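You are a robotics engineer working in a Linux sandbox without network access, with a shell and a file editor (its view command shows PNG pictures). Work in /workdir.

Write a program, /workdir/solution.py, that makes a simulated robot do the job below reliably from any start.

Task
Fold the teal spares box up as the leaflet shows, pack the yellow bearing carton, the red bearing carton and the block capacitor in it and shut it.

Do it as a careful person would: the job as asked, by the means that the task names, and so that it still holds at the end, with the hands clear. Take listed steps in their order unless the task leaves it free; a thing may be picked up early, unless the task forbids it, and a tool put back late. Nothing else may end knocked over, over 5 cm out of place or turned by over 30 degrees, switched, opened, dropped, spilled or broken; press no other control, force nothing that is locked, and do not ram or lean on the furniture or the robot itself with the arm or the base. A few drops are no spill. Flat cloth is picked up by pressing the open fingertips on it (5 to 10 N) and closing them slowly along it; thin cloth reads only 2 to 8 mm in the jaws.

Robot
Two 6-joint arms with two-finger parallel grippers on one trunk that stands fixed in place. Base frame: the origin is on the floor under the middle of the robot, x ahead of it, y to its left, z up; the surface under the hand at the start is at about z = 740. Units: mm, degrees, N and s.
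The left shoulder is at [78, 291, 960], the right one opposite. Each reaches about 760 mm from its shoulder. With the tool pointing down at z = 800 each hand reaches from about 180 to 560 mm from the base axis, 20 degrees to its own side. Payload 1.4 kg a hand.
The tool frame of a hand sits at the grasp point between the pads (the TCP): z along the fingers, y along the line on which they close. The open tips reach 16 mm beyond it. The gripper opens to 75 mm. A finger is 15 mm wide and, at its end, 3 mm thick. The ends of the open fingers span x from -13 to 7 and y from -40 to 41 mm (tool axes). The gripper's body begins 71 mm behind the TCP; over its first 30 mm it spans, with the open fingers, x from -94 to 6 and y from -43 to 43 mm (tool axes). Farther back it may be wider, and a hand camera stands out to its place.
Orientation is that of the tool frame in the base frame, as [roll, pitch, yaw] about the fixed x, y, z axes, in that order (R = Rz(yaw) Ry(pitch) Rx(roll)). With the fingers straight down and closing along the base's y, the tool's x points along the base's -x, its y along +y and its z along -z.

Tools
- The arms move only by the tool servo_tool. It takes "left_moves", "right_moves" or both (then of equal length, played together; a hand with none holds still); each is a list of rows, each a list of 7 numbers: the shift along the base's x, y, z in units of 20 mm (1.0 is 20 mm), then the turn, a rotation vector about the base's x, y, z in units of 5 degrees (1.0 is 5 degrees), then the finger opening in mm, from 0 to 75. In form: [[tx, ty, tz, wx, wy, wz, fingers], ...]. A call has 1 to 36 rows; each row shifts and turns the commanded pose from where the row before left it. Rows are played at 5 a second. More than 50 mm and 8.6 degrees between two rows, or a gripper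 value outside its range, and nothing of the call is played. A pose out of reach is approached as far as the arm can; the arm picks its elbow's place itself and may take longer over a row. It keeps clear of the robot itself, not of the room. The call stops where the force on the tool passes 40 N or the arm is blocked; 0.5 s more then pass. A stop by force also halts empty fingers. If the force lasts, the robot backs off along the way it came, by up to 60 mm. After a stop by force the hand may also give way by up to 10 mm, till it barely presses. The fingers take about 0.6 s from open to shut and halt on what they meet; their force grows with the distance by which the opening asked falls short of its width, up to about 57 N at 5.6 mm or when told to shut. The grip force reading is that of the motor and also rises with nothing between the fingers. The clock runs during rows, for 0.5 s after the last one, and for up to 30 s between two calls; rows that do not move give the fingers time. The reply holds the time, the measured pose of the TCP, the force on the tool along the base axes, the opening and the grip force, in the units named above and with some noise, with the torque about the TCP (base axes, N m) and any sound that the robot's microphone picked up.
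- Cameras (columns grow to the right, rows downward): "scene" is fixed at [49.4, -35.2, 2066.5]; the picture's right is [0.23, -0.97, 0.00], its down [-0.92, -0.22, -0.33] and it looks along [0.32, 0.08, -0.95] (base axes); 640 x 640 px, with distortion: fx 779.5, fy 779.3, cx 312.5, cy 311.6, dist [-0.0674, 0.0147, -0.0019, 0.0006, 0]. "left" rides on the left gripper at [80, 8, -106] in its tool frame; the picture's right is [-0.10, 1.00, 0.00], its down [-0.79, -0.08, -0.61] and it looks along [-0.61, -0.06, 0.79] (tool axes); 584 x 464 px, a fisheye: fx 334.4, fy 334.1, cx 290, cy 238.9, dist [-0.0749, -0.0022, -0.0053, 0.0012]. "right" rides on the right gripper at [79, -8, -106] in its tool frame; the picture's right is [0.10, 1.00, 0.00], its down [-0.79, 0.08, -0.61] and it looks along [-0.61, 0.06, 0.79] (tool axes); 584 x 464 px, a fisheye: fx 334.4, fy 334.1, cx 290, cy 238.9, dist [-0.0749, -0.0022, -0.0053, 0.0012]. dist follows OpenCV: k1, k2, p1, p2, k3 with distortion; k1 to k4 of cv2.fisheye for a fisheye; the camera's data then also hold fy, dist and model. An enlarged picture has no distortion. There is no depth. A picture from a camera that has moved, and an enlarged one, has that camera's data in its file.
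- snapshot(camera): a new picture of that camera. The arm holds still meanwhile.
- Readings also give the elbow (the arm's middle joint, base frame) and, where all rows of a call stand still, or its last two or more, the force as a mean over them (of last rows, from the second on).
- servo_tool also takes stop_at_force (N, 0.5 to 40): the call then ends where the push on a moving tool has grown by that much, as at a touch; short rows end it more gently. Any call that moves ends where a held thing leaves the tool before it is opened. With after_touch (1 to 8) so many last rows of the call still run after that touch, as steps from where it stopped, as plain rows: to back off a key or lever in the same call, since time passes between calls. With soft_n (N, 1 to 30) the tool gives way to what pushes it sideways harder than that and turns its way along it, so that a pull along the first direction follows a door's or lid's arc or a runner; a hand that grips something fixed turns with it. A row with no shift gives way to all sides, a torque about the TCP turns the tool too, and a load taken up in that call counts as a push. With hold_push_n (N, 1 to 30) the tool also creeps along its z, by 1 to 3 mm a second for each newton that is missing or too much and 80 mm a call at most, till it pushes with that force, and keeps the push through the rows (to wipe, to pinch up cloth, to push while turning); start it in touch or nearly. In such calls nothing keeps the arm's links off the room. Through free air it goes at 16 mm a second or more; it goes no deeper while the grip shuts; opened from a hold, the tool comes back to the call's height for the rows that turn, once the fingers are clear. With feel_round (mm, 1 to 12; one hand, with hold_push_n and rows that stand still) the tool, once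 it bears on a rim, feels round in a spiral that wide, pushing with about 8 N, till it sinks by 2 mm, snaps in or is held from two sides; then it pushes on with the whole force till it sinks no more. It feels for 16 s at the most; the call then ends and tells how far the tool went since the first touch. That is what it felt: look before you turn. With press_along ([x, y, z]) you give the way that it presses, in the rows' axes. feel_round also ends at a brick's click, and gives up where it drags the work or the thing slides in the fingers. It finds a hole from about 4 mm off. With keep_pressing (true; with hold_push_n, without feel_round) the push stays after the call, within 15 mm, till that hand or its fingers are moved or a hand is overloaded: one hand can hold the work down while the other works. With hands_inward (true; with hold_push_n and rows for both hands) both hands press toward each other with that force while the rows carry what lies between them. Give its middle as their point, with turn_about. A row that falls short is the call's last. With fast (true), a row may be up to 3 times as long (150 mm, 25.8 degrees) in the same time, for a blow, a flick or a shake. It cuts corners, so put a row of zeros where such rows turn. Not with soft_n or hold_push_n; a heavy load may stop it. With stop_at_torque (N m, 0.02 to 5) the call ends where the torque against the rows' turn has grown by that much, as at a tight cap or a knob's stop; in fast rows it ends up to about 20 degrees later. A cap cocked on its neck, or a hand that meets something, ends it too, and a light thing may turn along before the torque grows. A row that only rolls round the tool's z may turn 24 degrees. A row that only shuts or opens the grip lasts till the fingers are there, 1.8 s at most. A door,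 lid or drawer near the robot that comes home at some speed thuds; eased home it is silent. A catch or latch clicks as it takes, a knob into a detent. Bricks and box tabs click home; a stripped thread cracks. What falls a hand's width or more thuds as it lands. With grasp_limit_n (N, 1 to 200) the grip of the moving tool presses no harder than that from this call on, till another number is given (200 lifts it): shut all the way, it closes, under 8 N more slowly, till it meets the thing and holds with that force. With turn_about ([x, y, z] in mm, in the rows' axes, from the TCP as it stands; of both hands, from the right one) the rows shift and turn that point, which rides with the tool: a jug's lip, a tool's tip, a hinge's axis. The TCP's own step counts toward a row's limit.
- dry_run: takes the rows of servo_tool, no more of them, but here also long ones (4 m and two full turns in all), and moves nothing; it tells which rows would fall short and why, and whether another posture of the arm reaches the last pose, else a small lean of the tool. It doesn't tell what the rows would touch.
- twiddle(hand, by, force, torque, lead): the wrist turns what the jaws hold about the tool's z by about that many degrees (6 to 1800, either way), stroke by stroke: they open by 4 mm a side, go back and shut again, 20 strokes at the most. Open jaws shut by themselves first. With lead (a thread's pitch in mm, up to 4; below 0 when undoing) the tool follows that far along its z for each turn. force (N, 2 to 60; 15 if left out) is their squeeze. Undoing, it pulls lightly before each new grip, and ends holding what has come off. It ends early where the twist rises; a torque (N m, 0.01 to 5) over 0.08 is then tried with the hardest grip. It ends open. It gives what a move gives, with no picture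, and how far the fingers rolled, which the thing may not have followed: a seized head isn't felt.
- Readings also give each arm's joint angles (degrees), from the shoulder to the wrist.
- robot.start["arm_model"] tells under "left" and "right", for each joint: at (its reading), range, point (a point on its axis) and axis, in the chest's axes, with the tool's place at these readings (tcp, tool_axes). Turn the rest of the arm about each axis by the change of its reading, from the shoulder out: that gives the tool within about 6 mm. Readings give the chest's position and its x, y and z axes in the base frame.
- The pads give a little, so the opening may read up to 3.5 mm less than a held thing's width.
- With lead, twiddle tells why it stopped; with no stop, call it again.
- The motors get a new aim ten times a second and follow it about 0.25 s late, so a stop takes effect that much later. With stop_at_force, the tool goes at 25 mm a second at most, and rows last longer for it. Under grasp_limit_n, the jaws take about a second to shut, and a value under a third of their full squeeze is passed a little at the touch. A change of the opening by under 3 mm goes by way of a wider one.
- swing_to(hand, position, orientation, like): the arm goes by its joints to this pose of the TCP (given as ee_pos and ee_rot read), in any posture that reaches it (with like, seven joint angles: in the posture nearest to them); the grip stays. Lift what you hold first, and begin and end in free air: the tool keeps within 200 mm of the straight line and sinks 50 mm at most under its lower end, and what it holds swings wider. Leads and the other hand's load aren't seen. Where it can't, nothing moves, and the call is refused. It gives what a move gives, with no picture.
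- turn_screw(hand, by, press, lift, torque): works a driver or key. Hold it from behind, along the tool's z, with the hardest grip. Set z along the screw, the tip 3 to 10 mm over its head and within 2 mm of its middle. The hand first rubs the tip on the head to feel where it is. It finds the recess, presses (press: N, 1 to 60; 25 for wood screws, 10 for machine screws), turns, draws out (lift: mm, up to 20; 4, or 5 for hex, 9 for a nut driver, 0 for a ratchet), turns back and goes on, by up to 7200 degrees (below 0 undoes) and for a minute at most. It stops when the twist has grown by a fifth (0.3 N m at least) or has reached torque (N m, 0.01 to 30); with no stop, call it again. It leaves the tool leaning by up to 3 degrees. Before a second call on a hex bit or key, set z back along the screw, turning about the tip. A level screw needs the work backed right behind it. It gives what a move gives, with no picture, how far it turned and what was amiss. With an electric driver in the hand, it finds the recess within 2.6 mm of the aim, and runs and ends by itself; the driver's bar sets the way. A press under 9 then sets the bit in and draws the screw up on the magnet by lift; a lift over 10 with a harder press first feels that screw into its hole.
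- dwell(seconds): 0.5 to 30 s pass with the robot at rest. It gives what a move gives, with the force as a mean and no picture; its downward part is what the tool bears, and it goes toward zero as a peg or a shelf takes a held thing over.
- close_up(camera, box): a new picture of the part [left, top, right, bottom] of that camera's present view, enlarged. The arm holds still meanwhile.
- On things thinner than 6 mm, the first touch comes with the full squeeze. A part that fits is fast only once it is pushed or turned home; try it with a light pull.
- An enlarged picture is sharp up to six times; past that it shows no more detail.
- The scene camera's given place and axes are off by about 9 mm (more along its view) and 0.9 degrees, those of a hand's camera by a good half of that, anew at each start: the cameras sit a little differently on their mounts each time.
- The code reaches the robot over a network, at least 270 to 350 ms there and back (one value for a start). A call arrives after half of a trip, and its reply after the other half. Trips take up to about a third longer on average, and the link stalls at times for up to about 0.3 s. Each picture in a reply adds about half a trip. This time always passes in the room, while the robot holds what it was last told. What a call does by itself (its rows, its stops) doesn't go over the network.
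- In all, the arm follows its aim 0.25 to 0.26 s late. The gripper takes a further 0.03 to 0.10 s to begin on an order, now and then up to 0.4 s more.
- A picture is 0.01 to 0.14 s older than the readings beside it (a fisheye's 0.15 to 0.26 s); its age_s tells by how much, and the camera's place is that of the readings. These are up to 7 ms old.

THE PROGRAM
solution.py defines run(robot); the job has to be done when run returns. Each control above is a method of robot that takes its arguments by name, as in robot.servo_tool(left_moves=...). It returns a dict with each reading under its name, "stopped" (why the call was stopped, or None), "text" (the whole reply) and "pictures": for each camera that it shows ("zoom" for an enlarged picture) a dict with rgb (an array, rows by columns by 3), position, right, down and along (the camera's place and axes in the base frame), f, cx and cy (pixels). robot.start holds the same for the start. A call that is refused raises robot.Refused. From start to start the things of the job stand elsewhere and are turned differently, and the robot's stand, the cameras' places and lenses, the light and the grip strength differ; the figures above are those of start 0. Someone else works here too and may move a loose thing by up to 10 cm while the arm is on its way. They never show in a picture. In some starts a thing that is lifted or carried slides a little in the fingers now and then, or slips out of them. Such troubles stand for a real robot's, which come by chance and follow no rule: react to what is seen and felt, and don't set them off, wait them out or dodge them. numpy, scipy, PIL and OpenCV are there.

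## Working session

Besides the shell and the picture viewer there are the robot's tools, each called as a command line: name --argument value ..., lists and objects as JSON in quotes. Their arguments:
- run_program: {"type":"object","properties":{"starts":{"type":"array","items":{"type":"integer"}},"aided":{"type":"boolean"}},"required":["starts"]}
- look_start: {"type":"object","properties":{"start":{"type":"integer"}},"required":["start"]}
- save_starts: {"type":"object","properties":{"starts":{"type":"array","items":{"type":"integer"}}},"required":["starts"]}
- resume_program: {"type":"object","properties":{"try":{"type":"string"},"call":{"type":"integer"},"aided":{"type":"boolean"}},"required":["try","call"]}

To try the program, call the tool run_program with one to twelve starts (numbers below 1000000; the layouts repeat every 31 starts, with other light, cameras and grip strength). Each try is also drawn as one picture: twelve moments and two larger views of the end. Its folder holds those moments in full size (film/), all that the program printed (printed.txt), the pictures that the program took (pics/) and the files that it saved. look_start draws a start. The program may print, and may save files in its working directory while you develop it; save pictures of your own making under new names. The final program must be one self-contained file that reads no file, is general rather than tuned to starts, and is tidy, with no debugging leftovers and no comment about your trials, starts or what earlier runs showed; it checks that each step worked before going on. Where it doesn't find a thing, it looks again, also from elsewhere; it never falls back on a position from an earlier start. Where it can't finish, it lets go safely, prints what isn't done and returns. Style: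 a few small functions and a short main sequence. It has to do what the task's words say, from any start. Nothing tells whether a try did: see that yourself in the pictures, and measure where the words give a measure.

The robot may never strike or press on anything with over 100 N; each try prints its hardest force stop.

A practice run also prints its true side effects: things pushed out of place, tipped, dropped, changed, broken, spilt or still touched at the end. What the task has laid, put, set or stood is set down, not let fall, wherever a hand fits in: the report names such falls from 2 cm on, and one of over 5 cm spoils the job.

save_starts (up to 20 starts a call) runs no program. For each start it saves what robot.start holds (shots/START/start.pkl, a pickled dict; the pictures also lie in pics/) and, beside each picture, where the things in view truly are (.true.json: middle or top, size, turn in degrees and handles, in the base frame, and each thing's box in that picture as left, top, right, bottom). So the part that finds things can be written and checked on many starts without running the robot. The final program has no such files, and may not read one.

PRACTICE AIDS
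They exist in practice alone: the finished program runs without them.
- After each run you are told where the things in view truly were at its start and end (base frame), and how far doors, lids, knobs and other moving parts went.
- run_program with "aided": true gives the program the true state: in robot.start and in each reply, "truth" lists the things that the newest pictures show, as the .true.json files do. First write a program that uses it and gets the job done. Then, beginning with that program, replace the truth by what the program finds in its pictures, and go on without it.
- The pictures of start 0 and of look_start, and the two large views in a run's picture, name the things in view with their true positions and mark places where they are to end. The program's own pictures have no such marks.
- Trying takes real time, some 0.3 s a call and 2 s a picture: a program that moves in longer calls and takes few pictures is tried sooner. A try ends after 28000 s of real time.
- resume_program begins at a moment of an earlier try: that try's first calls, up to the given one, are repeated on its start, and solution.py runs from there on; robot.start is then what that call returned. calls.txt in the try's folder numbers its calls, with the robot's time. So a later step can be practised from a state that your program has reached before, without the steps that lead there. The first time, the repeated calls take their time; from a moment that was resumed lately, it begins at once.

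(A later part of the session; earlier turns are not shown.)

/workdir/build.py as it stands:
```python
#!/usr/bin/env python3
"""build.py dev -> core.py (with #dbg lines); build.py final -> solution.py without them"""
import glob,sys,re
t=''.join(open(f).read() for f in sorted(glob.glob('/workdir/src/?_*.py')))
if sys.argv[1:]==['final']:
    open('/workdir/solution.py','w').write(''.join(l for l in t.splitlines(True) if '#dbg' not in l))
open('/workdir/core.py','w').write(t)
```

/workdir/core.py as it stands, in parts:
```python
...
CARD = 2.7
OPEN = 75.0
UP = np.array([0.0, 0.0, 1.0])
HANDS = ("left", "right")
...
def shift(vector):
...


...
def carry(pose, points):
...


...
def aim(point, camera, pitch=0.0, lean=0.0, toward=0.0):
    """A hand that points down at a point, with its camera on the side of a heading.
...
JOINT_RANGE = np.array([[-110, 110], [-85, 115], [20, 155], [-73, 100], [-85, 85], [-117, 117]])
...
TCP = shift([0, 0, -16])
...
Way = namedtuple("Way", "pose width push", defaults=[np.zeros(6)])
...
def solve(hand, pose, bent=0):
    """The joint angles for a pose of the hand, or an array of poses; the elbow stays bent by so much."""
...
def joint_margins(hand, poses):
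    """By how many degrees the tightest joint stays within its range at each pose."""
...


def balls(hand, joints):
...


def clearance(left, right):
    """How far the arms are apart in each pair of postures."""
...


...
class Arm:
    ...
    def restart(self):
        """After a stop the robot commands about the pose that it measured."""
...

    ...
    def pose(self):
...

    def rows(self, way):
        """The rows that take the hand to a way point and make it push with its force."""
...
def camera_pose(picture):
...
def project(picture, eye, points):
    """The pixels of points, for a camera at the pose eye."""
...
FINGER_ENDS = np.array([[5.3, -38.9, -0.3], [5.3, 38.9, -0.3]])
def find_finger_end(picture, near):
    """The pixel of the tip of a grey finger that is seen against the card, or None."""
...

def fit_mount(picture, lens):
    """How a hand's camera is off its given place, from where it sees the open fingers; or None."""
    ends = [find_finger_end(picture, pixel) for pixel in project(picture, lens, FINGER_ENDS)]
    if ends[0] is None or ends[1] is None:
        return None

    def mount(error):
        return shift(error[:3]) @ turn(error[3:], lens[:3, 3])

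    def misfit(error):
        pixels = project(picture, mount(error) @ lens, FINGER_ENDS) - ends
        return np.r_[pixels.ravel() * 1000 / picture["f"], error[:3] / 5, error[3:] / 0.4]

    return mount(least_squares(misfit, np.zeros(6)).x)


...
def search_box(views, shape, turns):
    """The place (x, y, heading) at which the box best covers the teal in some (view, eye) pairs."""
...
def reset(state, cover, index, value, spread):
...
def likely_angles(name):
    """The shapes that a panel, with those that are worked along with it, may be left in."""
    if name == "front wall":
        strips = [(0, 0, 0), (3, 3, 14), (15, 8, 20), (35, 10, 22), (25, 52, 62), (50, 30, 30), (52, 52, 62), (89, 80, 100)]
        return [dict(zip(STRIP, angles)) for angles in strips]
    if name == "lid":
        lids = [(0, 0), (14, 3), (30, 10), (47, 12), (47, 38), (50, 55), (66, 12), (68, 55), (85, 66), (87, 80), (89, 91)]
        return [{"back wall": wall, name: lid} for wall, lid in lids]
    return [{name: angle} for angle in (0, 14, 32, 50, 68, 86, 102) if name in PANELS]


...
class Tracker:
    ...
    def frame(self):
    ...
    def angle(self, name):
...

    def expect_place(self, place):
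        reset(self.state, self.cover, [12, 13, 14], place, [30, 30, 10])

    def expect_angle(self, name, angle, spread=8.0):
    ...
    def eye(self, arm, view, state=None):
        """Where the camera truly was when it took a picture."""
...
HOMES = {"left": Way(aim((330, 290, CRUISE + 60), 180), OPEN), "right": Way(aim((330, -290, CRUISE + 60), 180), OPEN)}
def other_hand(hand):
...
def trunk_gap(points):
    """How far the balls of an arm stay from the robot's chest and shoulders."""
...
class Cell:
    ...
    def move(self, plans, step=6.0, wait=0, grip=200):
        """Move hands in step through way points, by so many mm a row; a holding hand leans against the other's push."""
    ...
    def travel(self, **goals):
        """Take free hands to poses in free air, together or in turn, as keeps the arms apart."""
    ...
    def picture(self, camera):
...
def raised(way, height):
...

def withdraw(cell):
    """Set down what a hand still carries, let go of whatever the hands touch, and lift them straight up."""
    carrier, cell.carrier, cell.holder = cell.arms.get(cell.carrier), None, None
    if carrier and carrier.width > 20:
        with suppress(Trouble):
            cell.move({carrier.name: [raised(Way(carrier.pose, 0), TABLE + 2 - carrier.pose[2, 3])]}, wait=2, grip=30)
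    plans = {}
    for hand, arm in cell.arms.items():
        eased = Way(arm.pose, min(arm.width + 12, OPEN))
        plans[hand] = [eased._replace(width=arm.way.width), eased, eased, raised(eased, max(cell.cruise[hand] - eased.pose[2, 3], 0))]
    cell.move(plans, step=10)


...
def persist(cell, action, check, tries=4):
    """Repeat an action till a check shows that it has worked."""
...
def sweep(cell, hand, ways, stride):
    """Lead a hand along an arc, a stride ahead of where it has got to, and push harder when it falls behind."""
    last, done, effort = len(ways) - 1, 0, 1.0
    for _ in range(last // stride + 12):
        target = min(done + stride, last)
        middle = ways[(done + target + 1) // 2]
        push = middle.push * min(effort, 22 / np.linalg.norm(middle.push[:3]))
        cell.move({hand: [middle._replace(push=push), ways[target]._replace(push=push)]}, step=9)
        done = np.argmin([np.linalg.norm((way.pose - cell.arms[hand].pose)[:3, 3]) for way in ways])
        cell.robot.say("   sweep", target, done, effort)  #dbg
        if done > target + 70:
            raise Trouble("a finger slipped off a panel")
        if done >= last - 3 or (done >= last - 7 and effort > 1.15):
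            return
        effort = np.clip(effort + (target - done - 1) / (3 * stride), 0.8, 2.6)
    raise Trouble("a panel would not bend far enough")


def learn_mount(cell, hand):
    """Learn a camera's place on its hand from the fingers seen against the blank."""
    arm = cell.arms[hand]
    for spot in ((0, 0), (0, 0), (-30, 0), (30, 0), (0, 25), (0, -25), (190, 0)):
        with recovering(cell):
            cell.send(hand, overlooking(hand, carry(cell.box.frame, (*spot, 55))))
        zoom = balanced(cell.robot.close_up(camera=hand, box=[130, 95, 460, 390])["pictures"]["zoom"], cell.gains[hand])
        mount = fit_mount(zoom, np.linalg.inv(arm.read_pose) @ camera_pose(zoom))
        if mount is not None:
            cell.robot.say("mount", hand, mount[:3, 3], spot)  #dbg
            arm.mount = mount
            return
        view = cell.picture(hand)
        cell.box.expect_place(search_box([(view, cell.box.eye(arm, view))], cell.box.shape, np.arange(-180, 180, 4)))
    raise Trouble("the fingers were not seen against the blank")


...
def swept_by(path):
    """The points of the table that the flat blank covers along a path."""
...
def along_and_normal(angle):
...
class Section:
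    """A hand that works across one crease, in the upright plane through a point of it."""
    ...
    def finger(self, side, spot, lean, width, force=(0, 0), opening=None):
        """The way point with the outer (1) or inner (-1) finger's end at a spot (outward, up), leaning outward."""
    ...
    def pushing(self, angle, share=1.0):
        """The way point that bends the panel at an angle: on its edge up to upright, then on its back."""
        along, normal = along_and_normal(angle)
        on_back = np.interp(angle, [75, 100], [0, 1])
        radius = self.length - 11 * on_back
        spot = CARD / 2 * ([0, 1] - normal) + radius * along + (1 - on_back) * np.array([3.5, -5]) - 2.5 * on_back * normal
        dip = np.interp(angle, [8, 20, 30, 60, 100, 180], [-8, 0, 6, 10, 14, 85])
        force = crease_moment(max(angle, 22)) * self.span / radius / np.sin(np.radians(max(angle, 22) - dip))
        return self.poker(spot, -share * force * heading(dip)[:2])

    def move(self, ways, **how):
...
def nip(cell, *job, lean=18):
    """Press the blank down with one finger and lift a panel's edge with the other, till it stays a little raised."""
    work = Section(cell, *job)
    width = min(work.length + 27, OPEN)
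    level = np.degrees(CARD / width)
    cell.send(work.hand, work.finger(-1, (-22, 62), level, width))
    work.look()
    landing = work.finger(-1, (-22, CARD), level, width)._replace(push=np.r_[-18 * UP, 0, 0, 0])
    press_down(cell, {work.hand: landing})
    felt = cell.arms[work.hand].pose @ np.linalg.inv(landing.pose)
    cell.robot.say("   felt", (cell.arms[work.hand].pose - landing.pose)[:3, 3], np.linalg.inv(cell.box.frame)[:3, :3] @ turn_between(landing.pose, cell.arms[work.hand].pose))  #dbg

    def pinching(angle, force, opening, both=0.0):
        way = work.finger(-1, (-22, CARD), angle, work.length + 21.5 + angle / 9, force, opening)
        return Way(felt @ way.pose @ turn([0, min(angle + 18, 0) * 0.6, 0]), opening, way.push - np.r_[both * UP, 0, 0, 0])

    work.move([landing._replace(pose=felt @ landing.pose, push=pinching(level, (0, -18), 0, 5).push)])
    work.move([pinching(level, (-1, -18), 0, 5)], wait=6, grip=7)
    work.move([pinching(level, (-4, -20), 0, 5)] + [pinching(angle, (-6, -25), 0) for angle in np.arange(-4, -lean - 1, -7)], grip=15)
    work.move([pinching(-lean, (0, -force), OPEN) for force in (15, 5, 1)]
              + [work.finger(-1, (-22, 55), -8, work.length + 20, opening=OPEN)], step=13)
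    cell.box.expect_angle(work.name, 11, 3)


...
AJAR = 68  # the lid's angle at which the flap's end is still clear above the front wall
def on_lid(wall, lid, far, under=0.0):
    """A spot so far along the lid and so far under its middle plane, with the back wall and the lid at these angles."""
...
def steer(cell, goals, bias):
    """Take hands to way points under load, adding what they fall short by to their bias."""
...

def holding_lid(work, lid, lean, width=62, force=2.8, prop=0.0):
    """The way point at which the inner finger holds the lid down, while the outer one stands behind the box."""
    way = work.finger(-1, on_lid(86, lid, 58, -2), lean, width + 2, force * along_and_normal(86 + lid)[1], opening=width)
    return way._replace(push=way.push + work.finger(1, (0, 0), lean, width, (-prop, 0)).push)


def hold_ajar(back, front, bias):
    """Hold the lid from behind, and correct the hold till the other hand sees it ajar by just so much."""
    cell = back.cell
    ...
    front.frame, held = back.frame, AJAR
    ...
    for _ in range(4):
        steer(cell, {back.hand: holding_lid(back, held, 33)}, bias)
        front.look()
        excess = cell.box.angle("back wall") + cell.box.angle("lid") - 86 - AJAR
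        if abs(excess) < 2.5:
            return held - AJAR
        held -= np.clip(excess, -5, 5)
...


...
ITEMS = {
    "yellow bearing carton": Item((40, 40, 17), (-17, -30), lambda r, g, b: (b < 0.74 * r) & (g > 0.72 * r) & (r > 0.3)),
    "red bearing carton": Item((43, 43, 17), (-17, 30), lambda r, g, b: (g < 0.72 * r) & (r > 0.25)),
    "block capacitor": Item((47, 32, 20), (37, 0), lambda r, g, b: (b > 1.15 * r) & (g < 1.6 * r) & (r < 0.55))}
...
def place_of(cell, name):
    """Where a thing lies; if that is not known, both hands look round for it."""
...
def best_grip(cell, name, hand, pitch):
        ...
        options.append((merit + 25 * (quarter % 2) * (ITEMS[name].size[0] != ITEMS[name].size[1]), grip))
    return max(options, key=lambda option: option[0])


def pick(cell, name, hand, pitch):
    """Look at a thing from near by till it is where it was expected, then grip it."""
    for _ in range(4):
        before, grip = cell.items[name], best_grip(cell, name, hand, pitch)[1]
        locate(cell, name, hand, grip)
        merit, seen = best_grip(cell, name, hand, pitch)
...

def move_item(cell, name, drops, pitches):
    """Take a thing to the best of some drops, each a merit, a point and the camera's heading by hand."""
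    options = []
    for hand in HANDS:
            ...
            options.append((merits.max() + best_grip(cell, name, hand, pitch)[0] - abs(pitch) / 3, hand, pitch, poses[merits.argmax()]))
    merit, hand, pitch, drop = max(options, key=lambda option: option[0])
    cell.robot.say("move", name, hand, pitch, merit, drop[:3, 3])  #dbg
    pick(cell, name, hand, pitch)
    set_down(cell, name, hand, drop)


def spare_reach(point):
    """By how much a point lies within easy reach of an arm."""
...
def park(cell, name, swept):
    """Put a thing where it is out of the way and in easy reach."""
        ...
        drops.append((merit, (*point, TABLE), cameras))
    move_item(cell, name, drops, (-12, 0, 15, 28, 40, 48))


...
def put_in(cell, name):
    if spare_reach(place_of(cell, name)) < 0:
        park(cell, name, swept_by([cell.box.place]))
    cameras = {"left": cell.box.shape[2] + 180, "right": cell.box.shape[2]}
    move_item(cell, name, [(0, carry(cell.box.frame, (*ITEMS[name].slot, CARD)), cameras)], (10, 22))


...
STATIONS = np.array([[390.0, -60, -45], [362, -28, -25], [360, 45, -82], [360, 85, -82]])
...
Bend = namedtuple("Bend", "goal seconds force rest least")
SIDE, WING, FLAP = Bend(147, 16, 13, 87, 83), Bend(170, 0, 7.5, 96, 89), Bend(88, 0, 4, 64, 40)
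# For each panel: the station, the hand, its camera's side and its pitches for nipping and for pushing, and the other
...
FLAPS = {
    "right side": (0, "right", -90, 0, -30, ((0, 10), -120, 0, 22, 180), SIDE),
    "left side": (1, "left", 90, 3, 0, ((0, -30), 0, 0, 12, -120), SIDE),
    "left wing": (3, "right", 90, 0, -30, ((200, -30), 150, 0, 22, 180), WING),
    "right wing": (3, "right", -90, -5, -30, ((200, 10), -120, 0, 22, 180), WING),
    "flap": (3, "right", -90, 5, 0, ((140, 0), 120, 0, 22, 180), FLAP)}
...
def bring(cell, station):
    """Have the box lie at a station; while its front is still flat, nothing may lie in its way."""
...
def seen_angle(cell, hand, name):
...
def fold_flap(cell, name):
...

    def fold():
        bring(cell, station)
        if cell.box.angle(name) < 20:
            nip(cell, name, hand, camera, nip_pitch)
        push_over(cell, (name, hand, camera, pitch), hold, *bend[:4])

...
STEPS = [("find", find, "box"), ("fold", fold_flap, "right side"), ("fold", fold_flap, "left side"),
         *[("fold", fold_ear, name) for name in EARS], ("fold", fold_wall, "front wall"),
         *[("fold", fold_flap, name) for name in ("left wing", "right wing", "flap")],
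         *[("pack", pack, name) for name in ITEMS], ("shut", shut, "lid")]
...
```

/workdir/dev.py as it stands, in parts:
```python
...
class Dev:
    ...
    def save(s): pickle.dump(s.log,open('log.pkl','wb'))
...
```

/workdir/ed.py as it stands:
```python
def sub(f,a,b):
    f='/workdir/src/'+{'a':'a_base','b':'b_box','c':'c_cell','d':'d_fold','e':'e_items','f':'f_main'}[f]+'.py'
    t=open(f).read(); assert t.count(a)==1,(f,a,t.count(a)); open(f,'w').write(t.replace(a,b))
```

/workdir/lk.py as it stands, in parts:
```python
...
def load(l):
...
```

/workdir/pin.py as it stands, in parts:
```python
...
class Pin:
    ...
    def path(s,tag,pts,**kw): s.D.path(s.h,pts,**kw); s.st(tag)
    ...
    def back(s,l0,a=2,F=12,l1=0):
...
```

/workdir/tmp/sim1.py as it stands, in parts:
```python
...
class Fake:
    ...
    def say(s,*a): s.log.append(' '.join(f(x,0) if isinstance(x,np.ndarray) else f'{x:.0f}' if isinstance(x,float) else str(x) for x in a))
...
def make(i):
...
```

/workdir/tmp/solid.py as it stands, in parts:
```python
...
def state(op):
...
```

View /workdir/tmp/a.png

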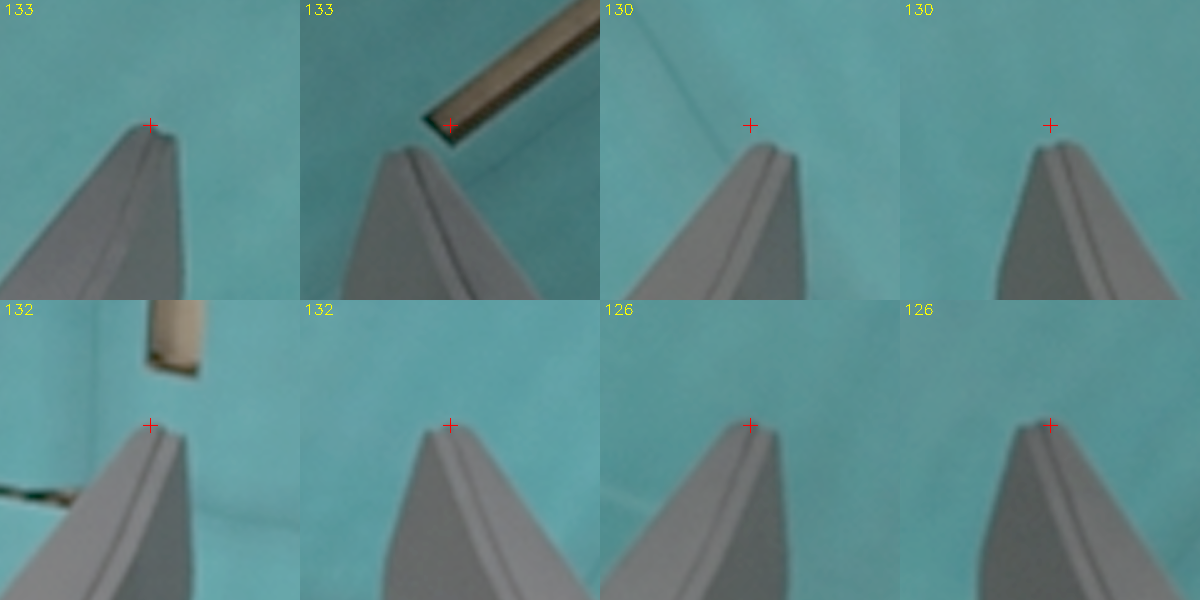

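```bash
cd /workdir; f(){ ./sh.py 041_start$1 $2 $3 | grep -v steer | sed -E 's/off \[[^]]*\] //; s/ (ls|lfe|lbe|rs|rfe|wt|iw|fw)=[0-9]+//g' | cut -c1-200; echo; }; f 128 240 244; f 128 272 288;  f 135 331 341; f 127 352 360; f 134 318 323; f 132 340 360 | grep -E "spot|move|TROUBLE"; grep -n "hand out of reach" runs/041_start1{28,35}/out.txt | cut -c1-330 | head -4
```

```text
240look r 138 0.0 [2] [360.8 84.3 -82.2] lw=9 rbe=88
241 r[199 124 12] e[-1 1 -1] l[200 -31 7] e[0 -1 4] F[0 0 -20] box(354,87,1,-81,t0) llw=10 rbe=88 
242 r[199 124 6] e[-1 2 3] F[0 0 -2] F[0 0 -20] 
243 r[197 126 19] e[-3 13 7] F[0 -14 0] l[206 -32 12] e[6 -2 10] F[0 7 -20] box(354,86,1,-81,t0) llw=11 stopped in row 11 (right hand): the arm was blocked (hand on something outside); the commanded p
243TROUBLE a move was stopped: stopped in row 11 (right hand): the arm was blocked (hand on something outside); the commanded pose is now the measured one (138, 0.0, [2])

272 r[197 54 29] e[-3 -1 0] F[0 -4 -3] l[200 -28 6] e[0 1 3] F[0 2 -20] box(348,88,1,-84,t0) llw=134 rbe=88  S91/92/1.0
273 r[198 49 23] e[-2 0 1] F[0 -3 -3] F[0 1 -20] llw=149  S103/102/0.9
274 r[198 46 17] e[-2 0 1] F[0 -2 -4] l[200 -29 6] e[0 1 3] F[0 1 -20] llw=163  S113/112/0.9
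275 r[199 45 12] e[-1 0 -1] F[0 -1 -4] l[200 -29 6] e[1 0 3] F[0 1 -20] llw=172  S117/117/0.9
276 r[198 45 13] e[-2 0 -1] F[0 -2 -7] l[200 -29 6] e[0 0 3] F[0 1 -20] right hand out of reach, approached as far as the arm can: row 1 (row 1: the arm would meet the other arm; short by 9.0 mm and 2
276[265.7, -256.9, 1146.3]
right hand out of reach, approached as far as the arm can: row 1 (row 1: the arm would meet the other arm; short by 9.0 mm and 2.0 degrees)
left joints allow a turn about the t
276TROUBLE a hand could not get where it should (135, 0.0, [3])
278 l[196 -32 1] e[-4 -2 -84] r[199 44 11] e[0 -1 -74] left hand out of reach, approached as far as the arm can: row 1 (row 1: the arm would meet the other arm; short by 22.0 mm and 3.0 degrees)
278: [189.2, 115.7, 1130.4]
left hand out of reach, approached as far as the arm can: row 1 (row 1: the arm would meet the other arm; short by 22.0 mm and 3.0 degrees)
right_ee_pos: [408.3, -106.6, 762.0
279look r 68 0.1 [13 86] [357.6 85.4 -86.0] lw=96 rbe=88
279===== left_wing
282 l[-206 -13 146] e[0 1 1] w74 llw=168 
283 r[200 -86 60] e[0 -2 -1] w67 box(345,89,1,-87,t0) llw=102 
284look r 113 0.0 [30 30 14] [353.2 86.7 -88.6] lw=99 rbe=88
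285 r[201 -85 11] e[1 -1 0] w67 
286 r[200 -87 4] e[0 -4 2] w67 F[0 0 -18] 
286felt [-4.1 -0.1 2.0] [-0.7 -0.0 0.3]
287 r[200 -89 4] e[0 -1 0] w67 F[0 0 -23] right hand out of reach, approached as far as the arm can: row 1 (row 1: the arm would meet the robot's body; short by 13.0 mm and 2.0 degrees)
287[148.0, -241.8, 1209.5]
right hand out of reach, approached as far as the arm can: row 1 (row 1: the arm would meet the robot's body; short by 13.0 mm and 2.0 degrees)
right joints allow a turn about 
287TROUBLE a hand could not get where it should (113, 0.0, [30, 30, 14])

331look r 146 0.0 [1] [357.5 85.4 -83.3] flap=66 lw=95 rbe=88 rw=96
331===== flap
331move yellow bearing carton left 10 -194.1 [325.8 98.8 747.3]
332 l[-220 -103 84] w75 r[367 -73 144] w75 box(351,77,1,-84,t0) lf=67 rlw=96 llw=96 rbe=89 
333 l[-230 -105 64] e[0 2 -3] w75 r[367 -73 144] e[-2 -2 -1] w75 
334spot yellow bearing carton left 90.8 [217.9 299.6 54.0] [217 287 748 145 0]
335 l[-230 -106 84] e[-1 8 18] w75 w75 left hand out of reach, approached as far as the arm can: row 6 (row 6: the arm would meet the robot's body; short by 1.0 mm and 8.0 degrees)
335w: [13.5, 298.4, 1217.4]
left hand out of reach, approached as far as the arm can: row 6 (row 6: the arm would meet the robot's body; short by 1.0 mm and 8.0 degrees)
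right_ee_pos: [314.8, -294.1, 898
335TROUBLE a hand could not get where it should (146, 0.0, [1])
337 l[-229 -106 83] e[1 0 -2] w75 r[365 -75 143] e[-2 -2 -1] w75 
337AGAIN
337move yellow bearing carton left 10 -223.6 [325.8 98.8 747.3]
340 l[-229 -106 83] e[0 8 17] w75 r[370 -71 145] e[0 0 0] w75 left hand out of reach, approached as far as the arm can: row 2 (row 2: the arm would meet the robot's body; short by 1.0 mm and 8.0 degre
340w: [18.8, 300.6, 1216.3]
left hand out of reach, approached as far as the arm can: row 2 (row 2: the arm would meet the robot's body; short by 1.0 mm and 8.0 degrees)
right_ee_pos: [317.6, -296.3, 899
340TROUBLE a hand could not get where it should (146, 0.0, [1])

352look r 147 0.0 [0] [358.9 83.6 -82.1] flap=64 lw=96 rbe=88 rw=93
352===== flap
352move yellow bearing carton left 22 36.9 [326.8 96.3 748.6]
353 l[-99 198 64] e[1 1 -4] w74 r[362 -78 147] e[-4 1 2] w75 box(359,92,1,-81,t0) lf=64 rlw=94 
354spot yellow bearing carton left 96.4 [548.2 208.9 168.0] [547 215 748 80 0]
355 l[-97 205 30] e[1 1 -2] w74 
356 l[-97 205 3] e[1 0 -2] w74 
357 l[-98 204 1] e[0 0 -5] 
357TROUBLE the yellow bearing carton was not gripped (147, 0.0, [0])
359 l[-96 204 82] e[3 0 -3] w12 r[359 -78 148] e[-3 1 2] w75 
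359AGAIN
359move yellow bearing carton left 22 34.3 [326.8 96.3 748.6]
360 l[-98 207 66] e[0 2 -2] w75 r[363 -78 147] e[-3 2 2] w75 

318spot yellow bearing carton left 88.0 [328.7 88.8 102.0] [327 98 751 11 0]
318===== yellow
318move red bearing carton left 10 56.1 [387.8 100.9 747.3]
319 l[-183 138 64] e[-1 1 -2] w75 r[361 -83 146] e[0 0 1] w75 box(361,87,0,-80,t0) lf=63 rlw=95 llw=97 
320spot red bearing carton left 94.4 [534.7 256.5 39.0] [544 259 748 40 0]
320TROUBLE the red bearing carton was not gripped (138, 0.5, [9])
322 l[-182 140 84] e[0 1 -1] w75 r[361 -83 146] e[0 0 0] w75 
322AGAIN
322move red bearing carton left 22 -76.1 [387.8 100.9 748.6]
323 l[-150 198 67] e[0 0 -1] w75 r[361 -84 146] e[0 0 1] w75 

340move yellow bearing carton left 22 36.9 [322.2 96.3 748.6]
342spot yellow bearing carton left 96.3 [526.3 250.9 75.0] [505 255 748 77 0]
344spot yellow bearing carton left 96.2 [525.2 251.2 165.0] [505 255 748 77 0]
354spot yellow bearing carton left 66.9 [325.1 91.9 15.0] [300 105 751 10 0]
356spot yellow bearing carton left 0 [0.0 0.0 0.0] [300 105 751 10 0]
357spot yellow bearing carton left 0 [0.0 0.0 0.0] [300 105 751 10 0]
358spot yellow bearing carton right 0 [0.0 0.0 0.0] [300 105 751 10 0]
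360spot yellow bearing carton left 88.9 [316.2 95.5 6.0] [300 105 751 10 0]
runs/041_start128/out.txt:343:276 660s   . r[198 45 13] e[-2 0 -1] w0 F[-0 -2 -7] l[200 -29 6] e[0 -0 3] w0 F[0 1 -20] box(348,88,1,-84,t0) llw=172 rbe=88 lbe=89 rs=90 ls=90 iw=91 rfe=90   right hand out of reach, approached as far as the arm can: row 1 (row 1: the arm would meet the other arm; short by 9.0 mm and 2.0 degrees)
runs/041_start128/out.txt:345:right hand out of reach, approached as far as the arm can: row 1 (row 1: the arm would meet the other arm; short by 9.0 mm and 2.0 degrees)
runs/041_start128/out.txt:349:278 662s   . l[196 -32 1] e[-4 -2 -84] w0 r[199 44 11] e[0 -1 -74] w0 box(348,88,1,-84,t0) llw=172 rbe=88 lbe=89 rs=90 ls=90 iw=91 rfe=90   left hand out of reach, approached as far as the arm can: row 1 (row 1: the arm would meet the other arm; short by 22.0 mm and 3.0 degrees)
runs/041_start128/out.txt:351:left hand out of reach, approached as far as the arm can: row 1 (row 1: the arm would meet the other arm; short by 22.0 mm and 3.0 degrees)
```

```bash
cd /workdir; sed -n '343,356p' runs/041_start128/out.txt | cut -c1-200; sed -n '274,282p' runs/041_start128/calls.txt | cut -c1-200; grep -h high runs/041_start*/out.txt | awk '{print $NF}' | tr '\n' ' '; cat tmp/sim1.py | head -70
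```

```text
276 660s   . r[198 45 13] e[-2 0 -1] w0 F[-0 -2 -7] l[200 -29 6] e[0 -0 3] w0 F[0 1 -20] box(348,88,1,-84,t0) llw=172 rbe=88 lbe=89 rs=90 ls=90 iw=91 rfe=90   right hand out of reach, approached as fa
276 660s [265.7, -256.9, 1146.3]
right hand out of reach, approached as far as the arm can: row 1 (row 1: the arm would meet the other arm; short by 9.0 mm and 2.0 degrees)
left joints allow a turn about the t
276 660s TROUBLE a hand could not get where it should (135, 0.0, [3])
277 660s film
278 662s   . l[196 -32 1] e[-4 -2 -84] w0 r[199 44 11] e[0 -1 -74] w0 box(348,88,1,-84,t0) llw=172 rbe=88 lbe=89 rs=90 ls=90 iw=91 rfe=90   left hand out of reach, approached as far as the arm can: ro
278 662s : [189.2, 115.7, 1130.4]
left hand out of reach, approached as far as the arm can: row 1 (row 1: the arm would meet the other arm; short by 22.0 mm and 3.0 degrees)
right_ee_pos: [408.3, -106.6, 762.0
279 662s look r 68 0.1 [13 86] [357.6 85.4 -86.0] off [-2.4 -0.2 -0.6 1.4 -1.6 5.2] fw=88 wt=79 iw=100 ls=90 lfe=90 lbe=87 lw=96 rs=91 rfe=90 rbe=88
279 662s ===== left_wing
282 673s   . l[-206 -13 146] e[0 1 1] w74 box(348,88,1,-84,t0) llw=168 lbe=89 rbe=88 wt=88 fw=89 iw=91 rfe=90   
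283 676s   . r[200 -86 60] e[-0 -2 -1] w67 box(345,89,1,-87,t0) rbe=88 llw=102 wt=88 fw=89 iw=91 rfe=90 lbe=89   
274 656.9 s servo_tool
275 658.3 s servo_tool
276 659.7 s servo_tool
277 660.0 s close_up
278 661.5 s servo_tool
279 661.9 s snapshot
280 665.2 s swing_to
281 666.3 s swing_to
282 673.2 s servo_tool
2.1 3.5 4.9 1.8 5.2 4.5 2.7 5.0 1.6 1.9 4.5 2.1 """offline: kinematic run of the first part on all layouts"""
import sys,pickle,time; sys.path.insert(0,'/workdir'); sys.path.insert(0,'/workdir/tmp')
from spy import *
import core
from lay import layout
class Fake:
    class Refused(Exception): pass
    def __init__(s,start): s.start=start; s.log=[]; s.variant=0
    def say(s,*a): s.log.append(' '.join(f(x,0) if isinstance(x,np.ndarray) else f'{x:.0f}' if isinstance(x,float) else str(x) for x in a))
    def __getattr__(s,k): return lambda *a,**kw: None
def make(i):
    st=pickle.load(open(f'/workdir/shots/{i}/start.pkl','rb')); r=Fake(st); c=Cell(r); b,items,_=layout(i)
    c.box.expect_place(b); c.items={k:v.astype(float) for k,v in items.items()}; c.worst=[99,99]; c.rows=0; c.trace=[]
    def play(routes,grip=200):
        cl=[];cf=[]
        for ways in side_by_side(routes):
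            for h,w in ways.items():
                a=c.arms[h]; c.rows+=len(a.rows(w))/len(ways); a.joints=a.wanted+a.flex; a.width=w.width if w.width>0 or c.carrier!=h else 40; cf.append(joint_margins(h,[w.pose])[0])
            cl.append(clearance(*[solve(h,c.arms[h].command@np.linalg.inv(TCP)) for h in HANDS]))
        c.worst=[min(c.worst[0],min(cl)),min(c.worst[1],min(cf))]; c.rows+=5
        if min(cl)<12 or min(cf)<2: r.say('  !! clear',min(cl),'margin',min(cf),*[c.arms[h].way.pose[:3,3] for h in routes],*[c.arms[h].wanted for h in routes])
    c.play=play; c.look=lambda *a,**k:None; c.settle=lambda a:None
    return c
core.spot_item=lambda cell,name,hand: True
if __name__=='__main__':
  for i in eval(sys.argv[1]):
    c=make(i); t=time.time(); start=c.box.place; items=dict(c.items)
    c.travel(**HOMES); c.robot.log=[]
    try: bring(c,0)
    except Trouble as e: c.robot.say('FAIL',e)
    print(i,start,f'worst {c.worst[0]:.0f} {c.worst[1]:.0f} {c.rows/5:.0f}s cpu {time.time()-t:.0f}'); print('\n'.join('    '+l for l in c.robot.log))
    pickle.dump((start,items,c.items),open(f'/workdir/tmp/s1_{i}.pkl','wb'))
```

```bash
cd /workdir; cat tmp/sim2.py; python3 - <<'E'
import glob,pickle,numpy as np,sys
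sys.path.insert(0,'/workdir')
np.set_printoptions(precision=1,suppress=True,linewidth=200)
O=[]
for d in sorted(glob.glob('runs/041_start*')+glob.glob('runs/039_start*')):
    looks,_=pickle.load(open(d+'/log.pkl','rb')); l=[l for l in looks if 'after' in l and l['n']<300][-1]; O.append(l['after'][:12]); print(d[-6:],l['after'][:12])
O=np.array(O); print(O.std(0)); np.save('tmp/offs.npy',O)
E
```

```text
"""offline: kinematic run of everything after station 0"""
from sim1 import *
import traceback
rng=np.random.default_rng(int(sys.argv[2]) if len(sys.argv)>2 else 0)
for i in eval(sys.argv[1]):
    c=make(i); t=time.time(); c.items=pickle.load(open(f'/workdir/tmp/s1_{i}.pkl','rb'))[2]
    c.travel(**HOMES); c.box.expect_place(STATIONS[0]+rng.uniform(-1,1,3)*[12,12,5]); c.robot.log=[]
    ff=core.fold_front
    def front(cell,*a): cell.clicks=2; ff(cell,*a)
    core.fold_front=front
    for _,fn,n in STEPS[1:]:
        c.robot.log=[]; c.worst=[99,99]
        try: fn(c,n)
        except Trouble as e: c.robot.say('FAIL',e)
        L=[re.sub(' +',' ',l) for l in c.robot.log if re.search('!!|FAIL|TROUBLE|AGAIN|^move|^drag',l)]
        if L and ('-v' in sys.argv or any(not l.startswith('drag') for l in L)): print(i,short(n),' | '.join(L)[:330])
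    core.fold_front=ff
    print(i,f'{c.rows/5:.0f}s cpu {time.time()-t:.0f}')
tart62 [ 1.2  1.3 -0.7  2.2  0.2  0.9  0.5 -0.1 -0.2  0.   0.5 -3.7]
tart70 [-0.2  0.9 -2.4 -2.6 -0.  -4.2 -1.3 -0.3 -0.3 -1.9  1.4  0.3]
tart71 [ 1.4 -0.   0.4 -0.1 -0.9  1.3 -0.3 -0.6 -0.4 -1.7 -1.4  2. ]
tart75 [-1.   0.8 -0.8  0.2 -2.2  0.7 -1.3  0.6 -0.9  2.4 -0.6  1.6]
tart80 [-0.1  0.1 -0.1 -0.2 -1.3 -0.1  0.   0.   0.   0.   0.   0. ]
tart84 [ 2.4  0.5 -0.2  2.3 -0.2  0.7  2.  -0.3 -0.6 -1.8  2.7  5.1]
tart85 [ 0.9  0.9 -0.7  4.1 -2.4 -0.   1.  -0.5  0.5  0.7  0.2  0.9]
tart87 [ 1.3 -0.1 -0.4 -1.4 -0.1 -0.4  0.9 -0.3 -0.6 -4.  -0.5 -2.6]
art124 [ 1.1  0.8 -0.3  2.5  0.3  1.4  0.7 -0.6  0.1  0.   0.4 -4. ]
art125 [ 0.7  1.2 -1.   1.1 -0.2 -0.6  0.1 -0.3 -0.  -0.2  1.4  1. ]
art126 [-0.8  0.7 -1.3  0.9 -0.9 -0.9 -1.1 -0.2 -0.1  2.1  1.  -1.3]
art127 [-0.4  1.  -0.9  0.2  0.8 -0.6 -1.5 -0.3  0.4  2.2  0.7 -1.4]
art128 [-1.5  0.3 -1.4 -0.8 -3.3  1.  -2.2 -0.  -0.3  1.6 -1.4  5. ]
art129 [-1.5  0.9 -1.2 -0.1 -2.3 -0.2 -0.8  0.5 -0.7  2.9  2.1  0.4]
art130 [-1.3  0.5 -0.6  1.3 -0.5  3.  -1.4  0.3 -0.   4.2  0.3 -4. ]
art131 [-0.6  0.6 -1.  -0.8 -0.6  2.2 -0.4  0.  -0.5  0.7  1.4 -0.7]
art132 [-0.4  0.7 -1.3 -3.2  0.2 -4.2 -2.  -0.7 -0.2 -1.4  0.7  0.8]
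art133 [ 1.3  0.6 -1.   0.9 -1.1  1.2  0.4 -0.8 -1.2 -0.8 -0.7  1.7]
art134 [-2.2  0.6 -1.3  0.4 -3.   3.4 -1.1  0.3 -0.4  4.1  0.7  0.8]
art135 [ 1.9  1.  -1.2  1.6 -1.6 -1.8  1.3 -0.4 -0.9 -1.9  0.  -0.2]
[1.3 0.4 0.6 1.7 1.1 1.9 1.1 0.4 0.4 2.1 1.  2.5]
```

```bash
cd /workdir; cp -r src tmp/src_ctx12; cat > tmp/e1.py <<'E'
import sys; sys.path.insert(0,'/workdir')
from ed import sub
# mount
sub('a','''def fit_mount(picture, lens):
    """How a hand's camera is off its given place, from where it sees the open fingers; or None."""
    ends = [find_finger_end(picture, pixel) for pixel in project(picture, lens, FINGER_ENDS)]
    if ends[0] is None or ends[1] is None:
        return None

    def mount''','''def fit_mount(picture, lens, ends):
    """How a hand's camera is off its given place, from the pixels at which it sees the ends of the open fingers."""
    def mount''')
sub('c','''    """Learn a camera's place on its hand from the fingers seen against the blank."""
    arm = cell.arms[hand]
    for spot in ((0, 0), (0, 0), (-30, 0), (30, 0), (0, 25), (0, -25), (190, 0)):
''','''    """Learn a camera's place on its hand from the fingers, seen alike against two parts of the blank."""
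    arm, seen = cell.arms[hand], []
    for spot in ((0, 0), (12, 12), (-12, -12), (-30, 0), (30, 0), (0, 25), (0, -25), (170, 0), (190, 0)):
''')
sub('c','''        mount = fit_mount(zoom, np.linalg.inv(arm.read_pose) @ camera_pose(zoom))
        if mount is not None:
            cell.robot.say("mount", hand, mount[:3, 3], spot)  #dbg
            arm.mount = mount
            return
        view = cell.picture(hand)
        cell.box.expect_place(search_box([(view, cell.box.eye(arm, view))], cell.box.shape, np.arange(-180, 180, 4)))
''','''        ends = [find_finger_end(zoom, pixel) for pixel in project(zoom, arm.lens, FINGER_ENDS)]
        cell.robot.say("ends", hand, ends)  #dbg
        if any(end is None for end in ends):
            view = cell.picture(hand)
            cell.box.expect_place(search_box([(view, cell.box.eye(arm, view))], cell.box.shape, np.arange(-180, 180, 4)))
            continue
        for earlier in seen:
            if np.abs(earlier - ends).max() < 1.3:
                arm.mount = fit_mount(zoom, arm.lens, (earlier + ends) / 2)
                return
        seen.append(np.array(ends))
''')
# sweep
sub('c','''    last, done, effort = len(ways) - 1, 0, 1.0
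''','''    def progress():
        return np.argmin([np.linalg.norm((way.pose - cell.arms[hand].pose)[:3, 3]) for way in ways])

    last, done, effort = len(ways) - 1, progress(), 1.0
''')
sub('c','''        done = np.argmin([np.linalg.norm((way.pose - cell.arms[hand].pose)[:3, 3]) for way in ways])
''','''        done = progress()
''')
# withdraw
sub('c','''    plans = {}
    for hand, arm in cell.arms.items():
        eased = Way(arm.pose, min(arm.width + 12, OPEN))
        plans[hand] = [eased._replace(width=arm.way.width), eased, eased, raised(eased, max(cell.cruise[hand] - eased.pose[2, 3], 0))]
    cell.move(plans, step=10)
''','''    for hands in (HANDS, HANDS[:1], HANDS[1:], HANDS):
        with suppress(Trouble):
            cell.move({hand: lifting_off(cell.arms[hand], cell.cruise[hand]) for hand in hands}, step=10)
            if hands == HANDS:
                return
''')
sub('c','''def withdraw(cell):''','''def lifting_off(arm, height):
    eased = Way(arm.pose, min(arm.width + 12, OPEN))
    return [eased._replace(width=arm.way.width), eased, eased, raised(eased, max(height - eased.pose[2, 3], 0))]


def withdraw(cell):''')
sub('c','''        with suppress(Trouble):
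            withdraw(cell)
''','''        withdraw(cell)
''')
# pushing
sub('d','[-8, 0, 6, 10, 14, 85]','[-18, -12, -4, 10, 14, 85]')
# nip
sub('d','''    work.move([landing._replace(pose=felt @ landing.pose, push=pinching(level, (0, -18), 0, 5).push)])
    work.move([pinching(level, (-1, -18), 0, 5)], wait=6, grip=7)
    work.move([pinching(level, (-4, -20), 0, 5)] + [pinching(angle, (-6, -25), 0) for angle in np.arange(-4, -lean - 1, -7)], grip=15)
''','''    work.move([landing._replace(pose=felt @ landing.pose, push=pinching(level, (0, -13), 0, 5).push)])
    work.move([pinching(level, (-1, -13), 0, 5)], wait=4, grip=7)
    work.move([pinching(level, (-3, -20), 0, 4)] * 5 + [pinching(angle, (-6, -25), 0) for angle in np.arange(-4, -lean - 1, -7)], grip=15)
''')
sub('f','''    def fold():
        bring(cell, station)
        if cell.box.angle(name) < 20:
            nip(cell, name, hand, camera, nip_pitch)
        push_over''','''    def loosen():
        bring(cell, station)
        nip(cell, name, hand, camera, nip_pitch)

    def fold():
        if cell.box.angle(name) < 20:
            persist(cell, loosen, lambda: seen_angle(cell, hand, name) > 6.5, tries=6)
        bring(cell, station)
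        push_over''')
sub('f','Bend(170, 0, 7.5, 96, 89), Bend(88, 0, 4, 64, 40)','Bend(170, 0, 6, 96, 89), Bend(104, 0, 4.5, 62, 55)')
# lid
sub('d','''    way = work.finger(-1, on_lid(86, lid, 58, -2), lean, width + 2, force * along_and_normal(86 + lid)[1], opening=width)''',
'''    way = work.finger(-1, on_lid(86, lid, 58, -2), lean, width + 2, (0, -force), opening=width)''')
sub('d','width=62, force=2.8, prop','width=62, force=3.1, prop')
sub('d','''        steer(cell, {back.hand: holding_lid(back, held, 33)}, bias)
''','''        steer(cell, {back.hand: holding_lid(back, held, 33)}, bias)
        cell.box.expect_place(cell.box.place, (6, 6, 2))
        cell.box.expect_angle("back wall", 86, 2)
        cell.box.expect_angle("lid", AJAR, 6)
''')
sub('b','''    def expect_place(self, place):
        reset(self.state, self.cover, [12, 13, 14], place, [30, 30, 10])''','''    def expect_place(self, place, spread=(30, 30, 10)):
        reset(self.state, self.cover, [12, 13, 14], place, spread)''')
sub('b','''        lids = [(0, 0), (14, 3), (30, 10), (47, 12), (47, 38), (50, 55), (66, 12), (68, 55), (85, 66), (87, 80), (89, 91)]
        return [{"back wall": wall, name: lid} for wall, lid in lids]
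''','''        lids = [(0, 0, 62), (14, 3, 62), *product((28, 46, 62, 76), (10, 40, 56), [62]), (85, 68, 62), (87, 80, 80), (89, 91, 87)]
        return [dict(zip(("back wall", name, "flap"), angles)) for angles in lids]
''')
# items
sub('e','''def move_item(cell, name, drops, pitches):
    """Take a thing to the best of some drops, each a merit, a point and the camera's heading by hand."""
    options = []''','''def plan_move(cell, name, drops, pitches):
    """The merit, hand, pitch and pose for the best of some drops, each a merit, a point and the camera's heading by hand."""
    options = []''')
sub('e','''    merit, hand, pitch, drop = max(options, key=lambda option: option[0])
    cell.robot.say("move", name, hand, pitch, merit, drop[:3, 3])  #dbg
    pick(cell, name, hand, pitch)
''','''    return max(options, key=lambda option: option[0])


def move_item(cell, name, plan):
    merit, hand, pitch, drop = plan
    cell.robot.say("move", name, hand, pitch, merit, drop[:3, 3])  #dbg
    pick(cell, name, hand, pitch)
''')
sub('e','''    move_item(cell, name, drops, (-12, 0, 15, 28, 40, 48))''','''    move_item(cell, name, plan_move(cell, name, drops, (-24, -12, 0, 15, 28, 40, 48)))''')
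sub('e','''    if spare_reach(place_of(cell, name)) < 0:
        park(cell, name, swept_by([cell.box.place]))
    cameras = {"left": cell.box.shape[2] + 180, "right": cell.box.shape[2]}
    move_item(cell, name, [(0, carry(cell.box.frame, (*ITEMS[name].slot, CARD)), cameras)], (10, 22))
''','''    """Put a thing in the box, by way of a better place if it lies awkwardly."""
    def plan():
        cameras = {"left": cell.box.shape[2] + 180, "right": cell.box.shape[2]}
        return plan_move(cell, name, [(0, carry(cell.box.frame, (*ITEMS[name].slot, CARD)), cameras)], (10, 22))

    if spare_reach(place_of(cell, name)) < 0 or plan()[0] < -60:
        park(cell, name, swept_by([cell.box.place]))
    move_item(cell, name, plan())
''')
E
python3 tmp/e1.py; ./build.py; cat > tmp/sim3.py <<'E'
"""offline: clearance per step with observed joint offsets"""
from sim1 import *
O=np.load('/workdir/tmp/offs.npy'); rng=np.random.default_rng(1); R={}
for k in eval(sys.argv[1]):
    i=k%31; c=make(i); c.items=pickle.load(open(f'/workdir/tmp/s1_{i}.pkl','rb'))[2]; c.box.state[:12]=O[k%len(O)]
    for a in c.arms.values(): a.restart()
    c.travel(**HOMES); c.box.expect_place(STATIONS[0]+rng.uniform(-1,1,3)*[12,12,5]); c.robot.log=[]
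    ff=core.fold_front
    def front(cell,*a): cell.clicks=2; ff(cell,*a)
    core.fold_front=front
    for _,fn,n in STEPS[1:]:
        c.robot.log=[]; c.worst=[99,99]
        try: fn(c,n)
        except Trouble as e: print(k,n,'FAIL',e)
        R.setdefault(n,[]).append(c.worst)
        for l in c.robot.log:
            if l.startswith('move') and float(l.split('[')[0].split()[-1])<-20: print(k,n,l)
    core.fold_front=ff
for n,v in R.items(): v=np.array(v); print(f'{n:22s}','clear',v[:,0].round().astype(int),'margin',v[:,1].round().astype(int))
E
cd tmp; time python3 sim3.py "[5,6,7,11,12,13,14,18,19]"
```

```text
11 red bearing carton move red bearing carton left 22 -27 [387 106 749]
right side             clear [37 32 36 33 43 44 32 48 31] margin [28 28 28 28 28 28 28 28 27]
left side              clear [ 0  1 11 10 12 19  7 12  6] margin [10 10 10 10 10 10 10 10 10]
left back ear          clear [35 29 26 23 36 36 23 35 29] margin [10 10 10 10 10 10 10 10 10]
right back ear         clear [55 52 58 46 53 57 51 56 56] margin [18 18 18 18 18 18 18 18 18]
left front ear         clear [60 60 58 55 77 65 53 69 61] margin [17 17 17 17 17 17 17 17 17]
right front ear        clear [50 44 55 44 55 51 38 50 51] margin [23 23 23 23 23 23 23 23 23]
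front wall             clear [42 35 50 38 43 46 39 47 44] margin [16 16 16 16 16 16 16 16 16]
left wing              clear [34 35 28 23 11 25 22 19 33] margin [13 13 13 13 13 13 13 13 13]
right wing             clear [14 13 30 18 26 26 19 26 20] margin [10 10 10 10 10 10 10 10 10]
flap                   clear [40 40 41 29 34 35 29 37 42] margin [20 20 20 20 20 20 20 20 20]
yellow bearing carton  clear [84 87 83 76 75 78 72 76 89] margin [25 25 25 18 25 25 25 25 25]
red bearing carton     clear [99 99 99 99 99 99 99 99 99] margin [28 21 28 28 28 28 28 28 28]
block capacitor        clear [76 72 78 69 70 77 77 81 72] margin [28 28 28 28 27 28 28 21 21]
lid                    clear [25 29 36 19 27 24  9 17 28] margin [10 10 10 10 10 10 10 10 10]
real	6m59.453s
user	6m47.210s
sys	0m0.428s
```

```bash
cd /workdir/tmp; cat > sim4.py <<'E'
"""offline: holder postures for push_over"""
from sim1 import *
O=np.load('/workdir/tmp/offs.npy')
name=sys.argv[1]; station,hand,camera,_,pitch,hold,bend=FLAPS[name]; other=other_hand(hand)
rec=[]
for k in range(len(O)):
    c=make(0); c.box.state[:12]=O[k]; c.box.expect_place(STATIONS[station]+np.random.default_rng(k).uniform(-1,1,3)*[10,10,4]); w=Section(c,name,hand,camera,pitch); a=c.arms[hand]
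    ways=[w.pushing(x) for x in range(20,bend.goal,20)]+[w.pushing(bend.goal,bend.force/np.linalg.norm(w.pushing(bend.goal).push[:3]))]
    J=[]
    for way in ways: a.rows(way); J.append(solve(hand,a.command@np.linalg.inv(TCP)))
    rec.append((c,ways,np.array(J)))
def ev(hold):
    cl=[];mg=[];tg=[]
    for c,ways,J in rec:
        b=c.arms[other]; H=[]; pose=c.box.frame@aim((*hold[0],CARD),*hold[1:])
        for way in ways: b.rows(Way(pose,0,np.r_[-way.push[:2]/2,-20,0,0,0])); H.append(solve(other,b.command@np.linalg.inv(TCP)))
        H=np.array(H); cl.append(clearance(*((J,H) if hand=='left' else (H,J))).min()); mg.append(min(joint_margins(other,[pose,shift(UP*62)@pose]).min(),np.minimum(H-JOINT_RANGE[:,0],JOINT_RANGE[:,1]-H).min()+8)); tg.append(trunk_gap(balls(other,H)).min())
    return min(cl),np.mean(cl),min(mg),min(tg)
print(name,hold,np.round(ev(hold)))
res=[]
for dc in (-30,0,30):
  for dl in (0,6,12):
    for dt in (-30,0,30):
        h=(hold[0],hold[1]+dc,hold[2],hold[3]+dl,hold[4]+dt); res.append((ev(h),h))
for r,h in sorted(res,reverse=True)[:14]: print('  ',h,np.round(r))
E
(python3 sim4.py "left side" > o1.txt &  python3 sim4.py "left wing" > o2.txt; wait; python3 sim4.py "right wing" > o3.txt); cat o1.txt o2.txt o3.txt
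```

```text
left side ((0, -30), 0, 0, 12, -120) [0. 9. 4. 5.]
   ((0, -30), 0, 0, 24, -120) [ 32.  42.   4. -15.]
   ((0, -30), 30, 0, 24, -120) [ 23.  32. -28.  -7.]
   ((0, -30), 0, 0, 24, -90) [22. 36. -0. -9.]
   ((0, -30), 0, 0, 18, -120) [19. 27.  4. -5.]
   ((0, -30), 30, 0, 24, -90) [ 19.  31. -33.   5.]
   ((0, -30), -30, 0, 24, -120) [15. 24. 34. -6.]
   ((0, -30), 30, 0, 18, -120) [ 12.  21. -29.   1.]
   ((0, -30), 0, 0, 18, -90) [12. 25.  0.  1.]
   ((0, -30), -30, 0, 24, -90) [11. 25. 31.  4.]
   ((0, -30), 30, 0, 18, -90) [  5.  15. -32.  11.]
   ((0, -30), 30, 0, 12, -120) [  4.  12. -29.  13.]
   ((0, -30), 0, 0, 12, -120) [ 1. 10.  4.  7.]
   ((0, -30), -30, 0, 18, -120) [-2.  9. 35.  5.]
   ((0, -30), 30, 0, 12, -90) [ -5.   5. -31.  20.]
left wing ((200, -30), 150, 0, 22, 180) [ 6. 24. 37. 38.]
   ((200, -30), 120, 0, 34, 210) [80. 97. 32. -4.]
   ((200, -30), 120, 0, 28, 210) [68. 84. 32. -1.]
   ((200, -30), 150, 0, 34, 210) [61. 74. 49.  8.]
   ((200, -30), 120, 0, 22, 210) [55. 65. 32.  4.]
   ((200, -30), 150, 0, 28, 210) [51. 64. 49. 13.]
   ((200, -30), 120, 0, 34, 180) [34. 58. 30. 18.]
   ((200, -30), 150, 0, 22, 210) [33. 44. 40. 18.]
   ((200, -30), 180, 0, 34, 210) [32. 43. 52. 39.]
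   ((200, -30), 120, 0, 28, 180) [26. 51. 30. 19.]
   ((200, -30), 120, 0, 22, 180) [22. 46. 30. 21.]
   ((200, -30), 180, 0, 28, 210) [21. 31. 46. 51.]
   ((200, -30), 150, 0, 34, 180) [13. 37. 56. 35.]
   ((200, -30), 180, 0, 22, 210) [ 9. 20. 34. 59.]
   ((200, -30), 150, 0, 22, 180) [ 6. 26. 37. 38.]
right wing ((200, 10), -120, 0, 22, 180) [ 8. 20. 14. 78.]
   ((200, 10), -90, 0, 34, 150) [ 51.  62.   6. 113.]
   ((200, 10), -90, 0, 28, 150) [ 42.  53.  -4. 107.]
   ((200, 10), -120, 0, 34, 150) [ 36.  47. -10. 117.]
   ((200, 10), -90, 0, 22, 150) [ 33.  45. -20. 101.]
   ((200, 10), -90, 0, 34, 180) [33. 46. 43. 64.]
   ((200, 10), -120, 0, 34, 180) [29. 40. 38. 72.]
   ((200, 10), -120, 0, 28, 150) [ 26.  37. -20. 112.]
   ((200, 10), -90, 0, 28, 180) [25. 38. 34. 66.]
   ((200, 10), -90, 0, 34, 210) [24. 34. 55. 28.]
   ((200, 10), -150, 0, 34, 150) [ 22.  31. -12. 107.]
   ((200, 10), -150, 0, 28, 150) [ 20.  29. -20. 102.]
   ((200, 10), -120, 0, 28, 180) [19. 30. 28. 75.]
   ((200, 10), -90, 0, 22, 180) [16. 29. 23. 68.]
   ((200, 10), -120, 0, 22, 150) [ 15.  27. -20. 106.]
```

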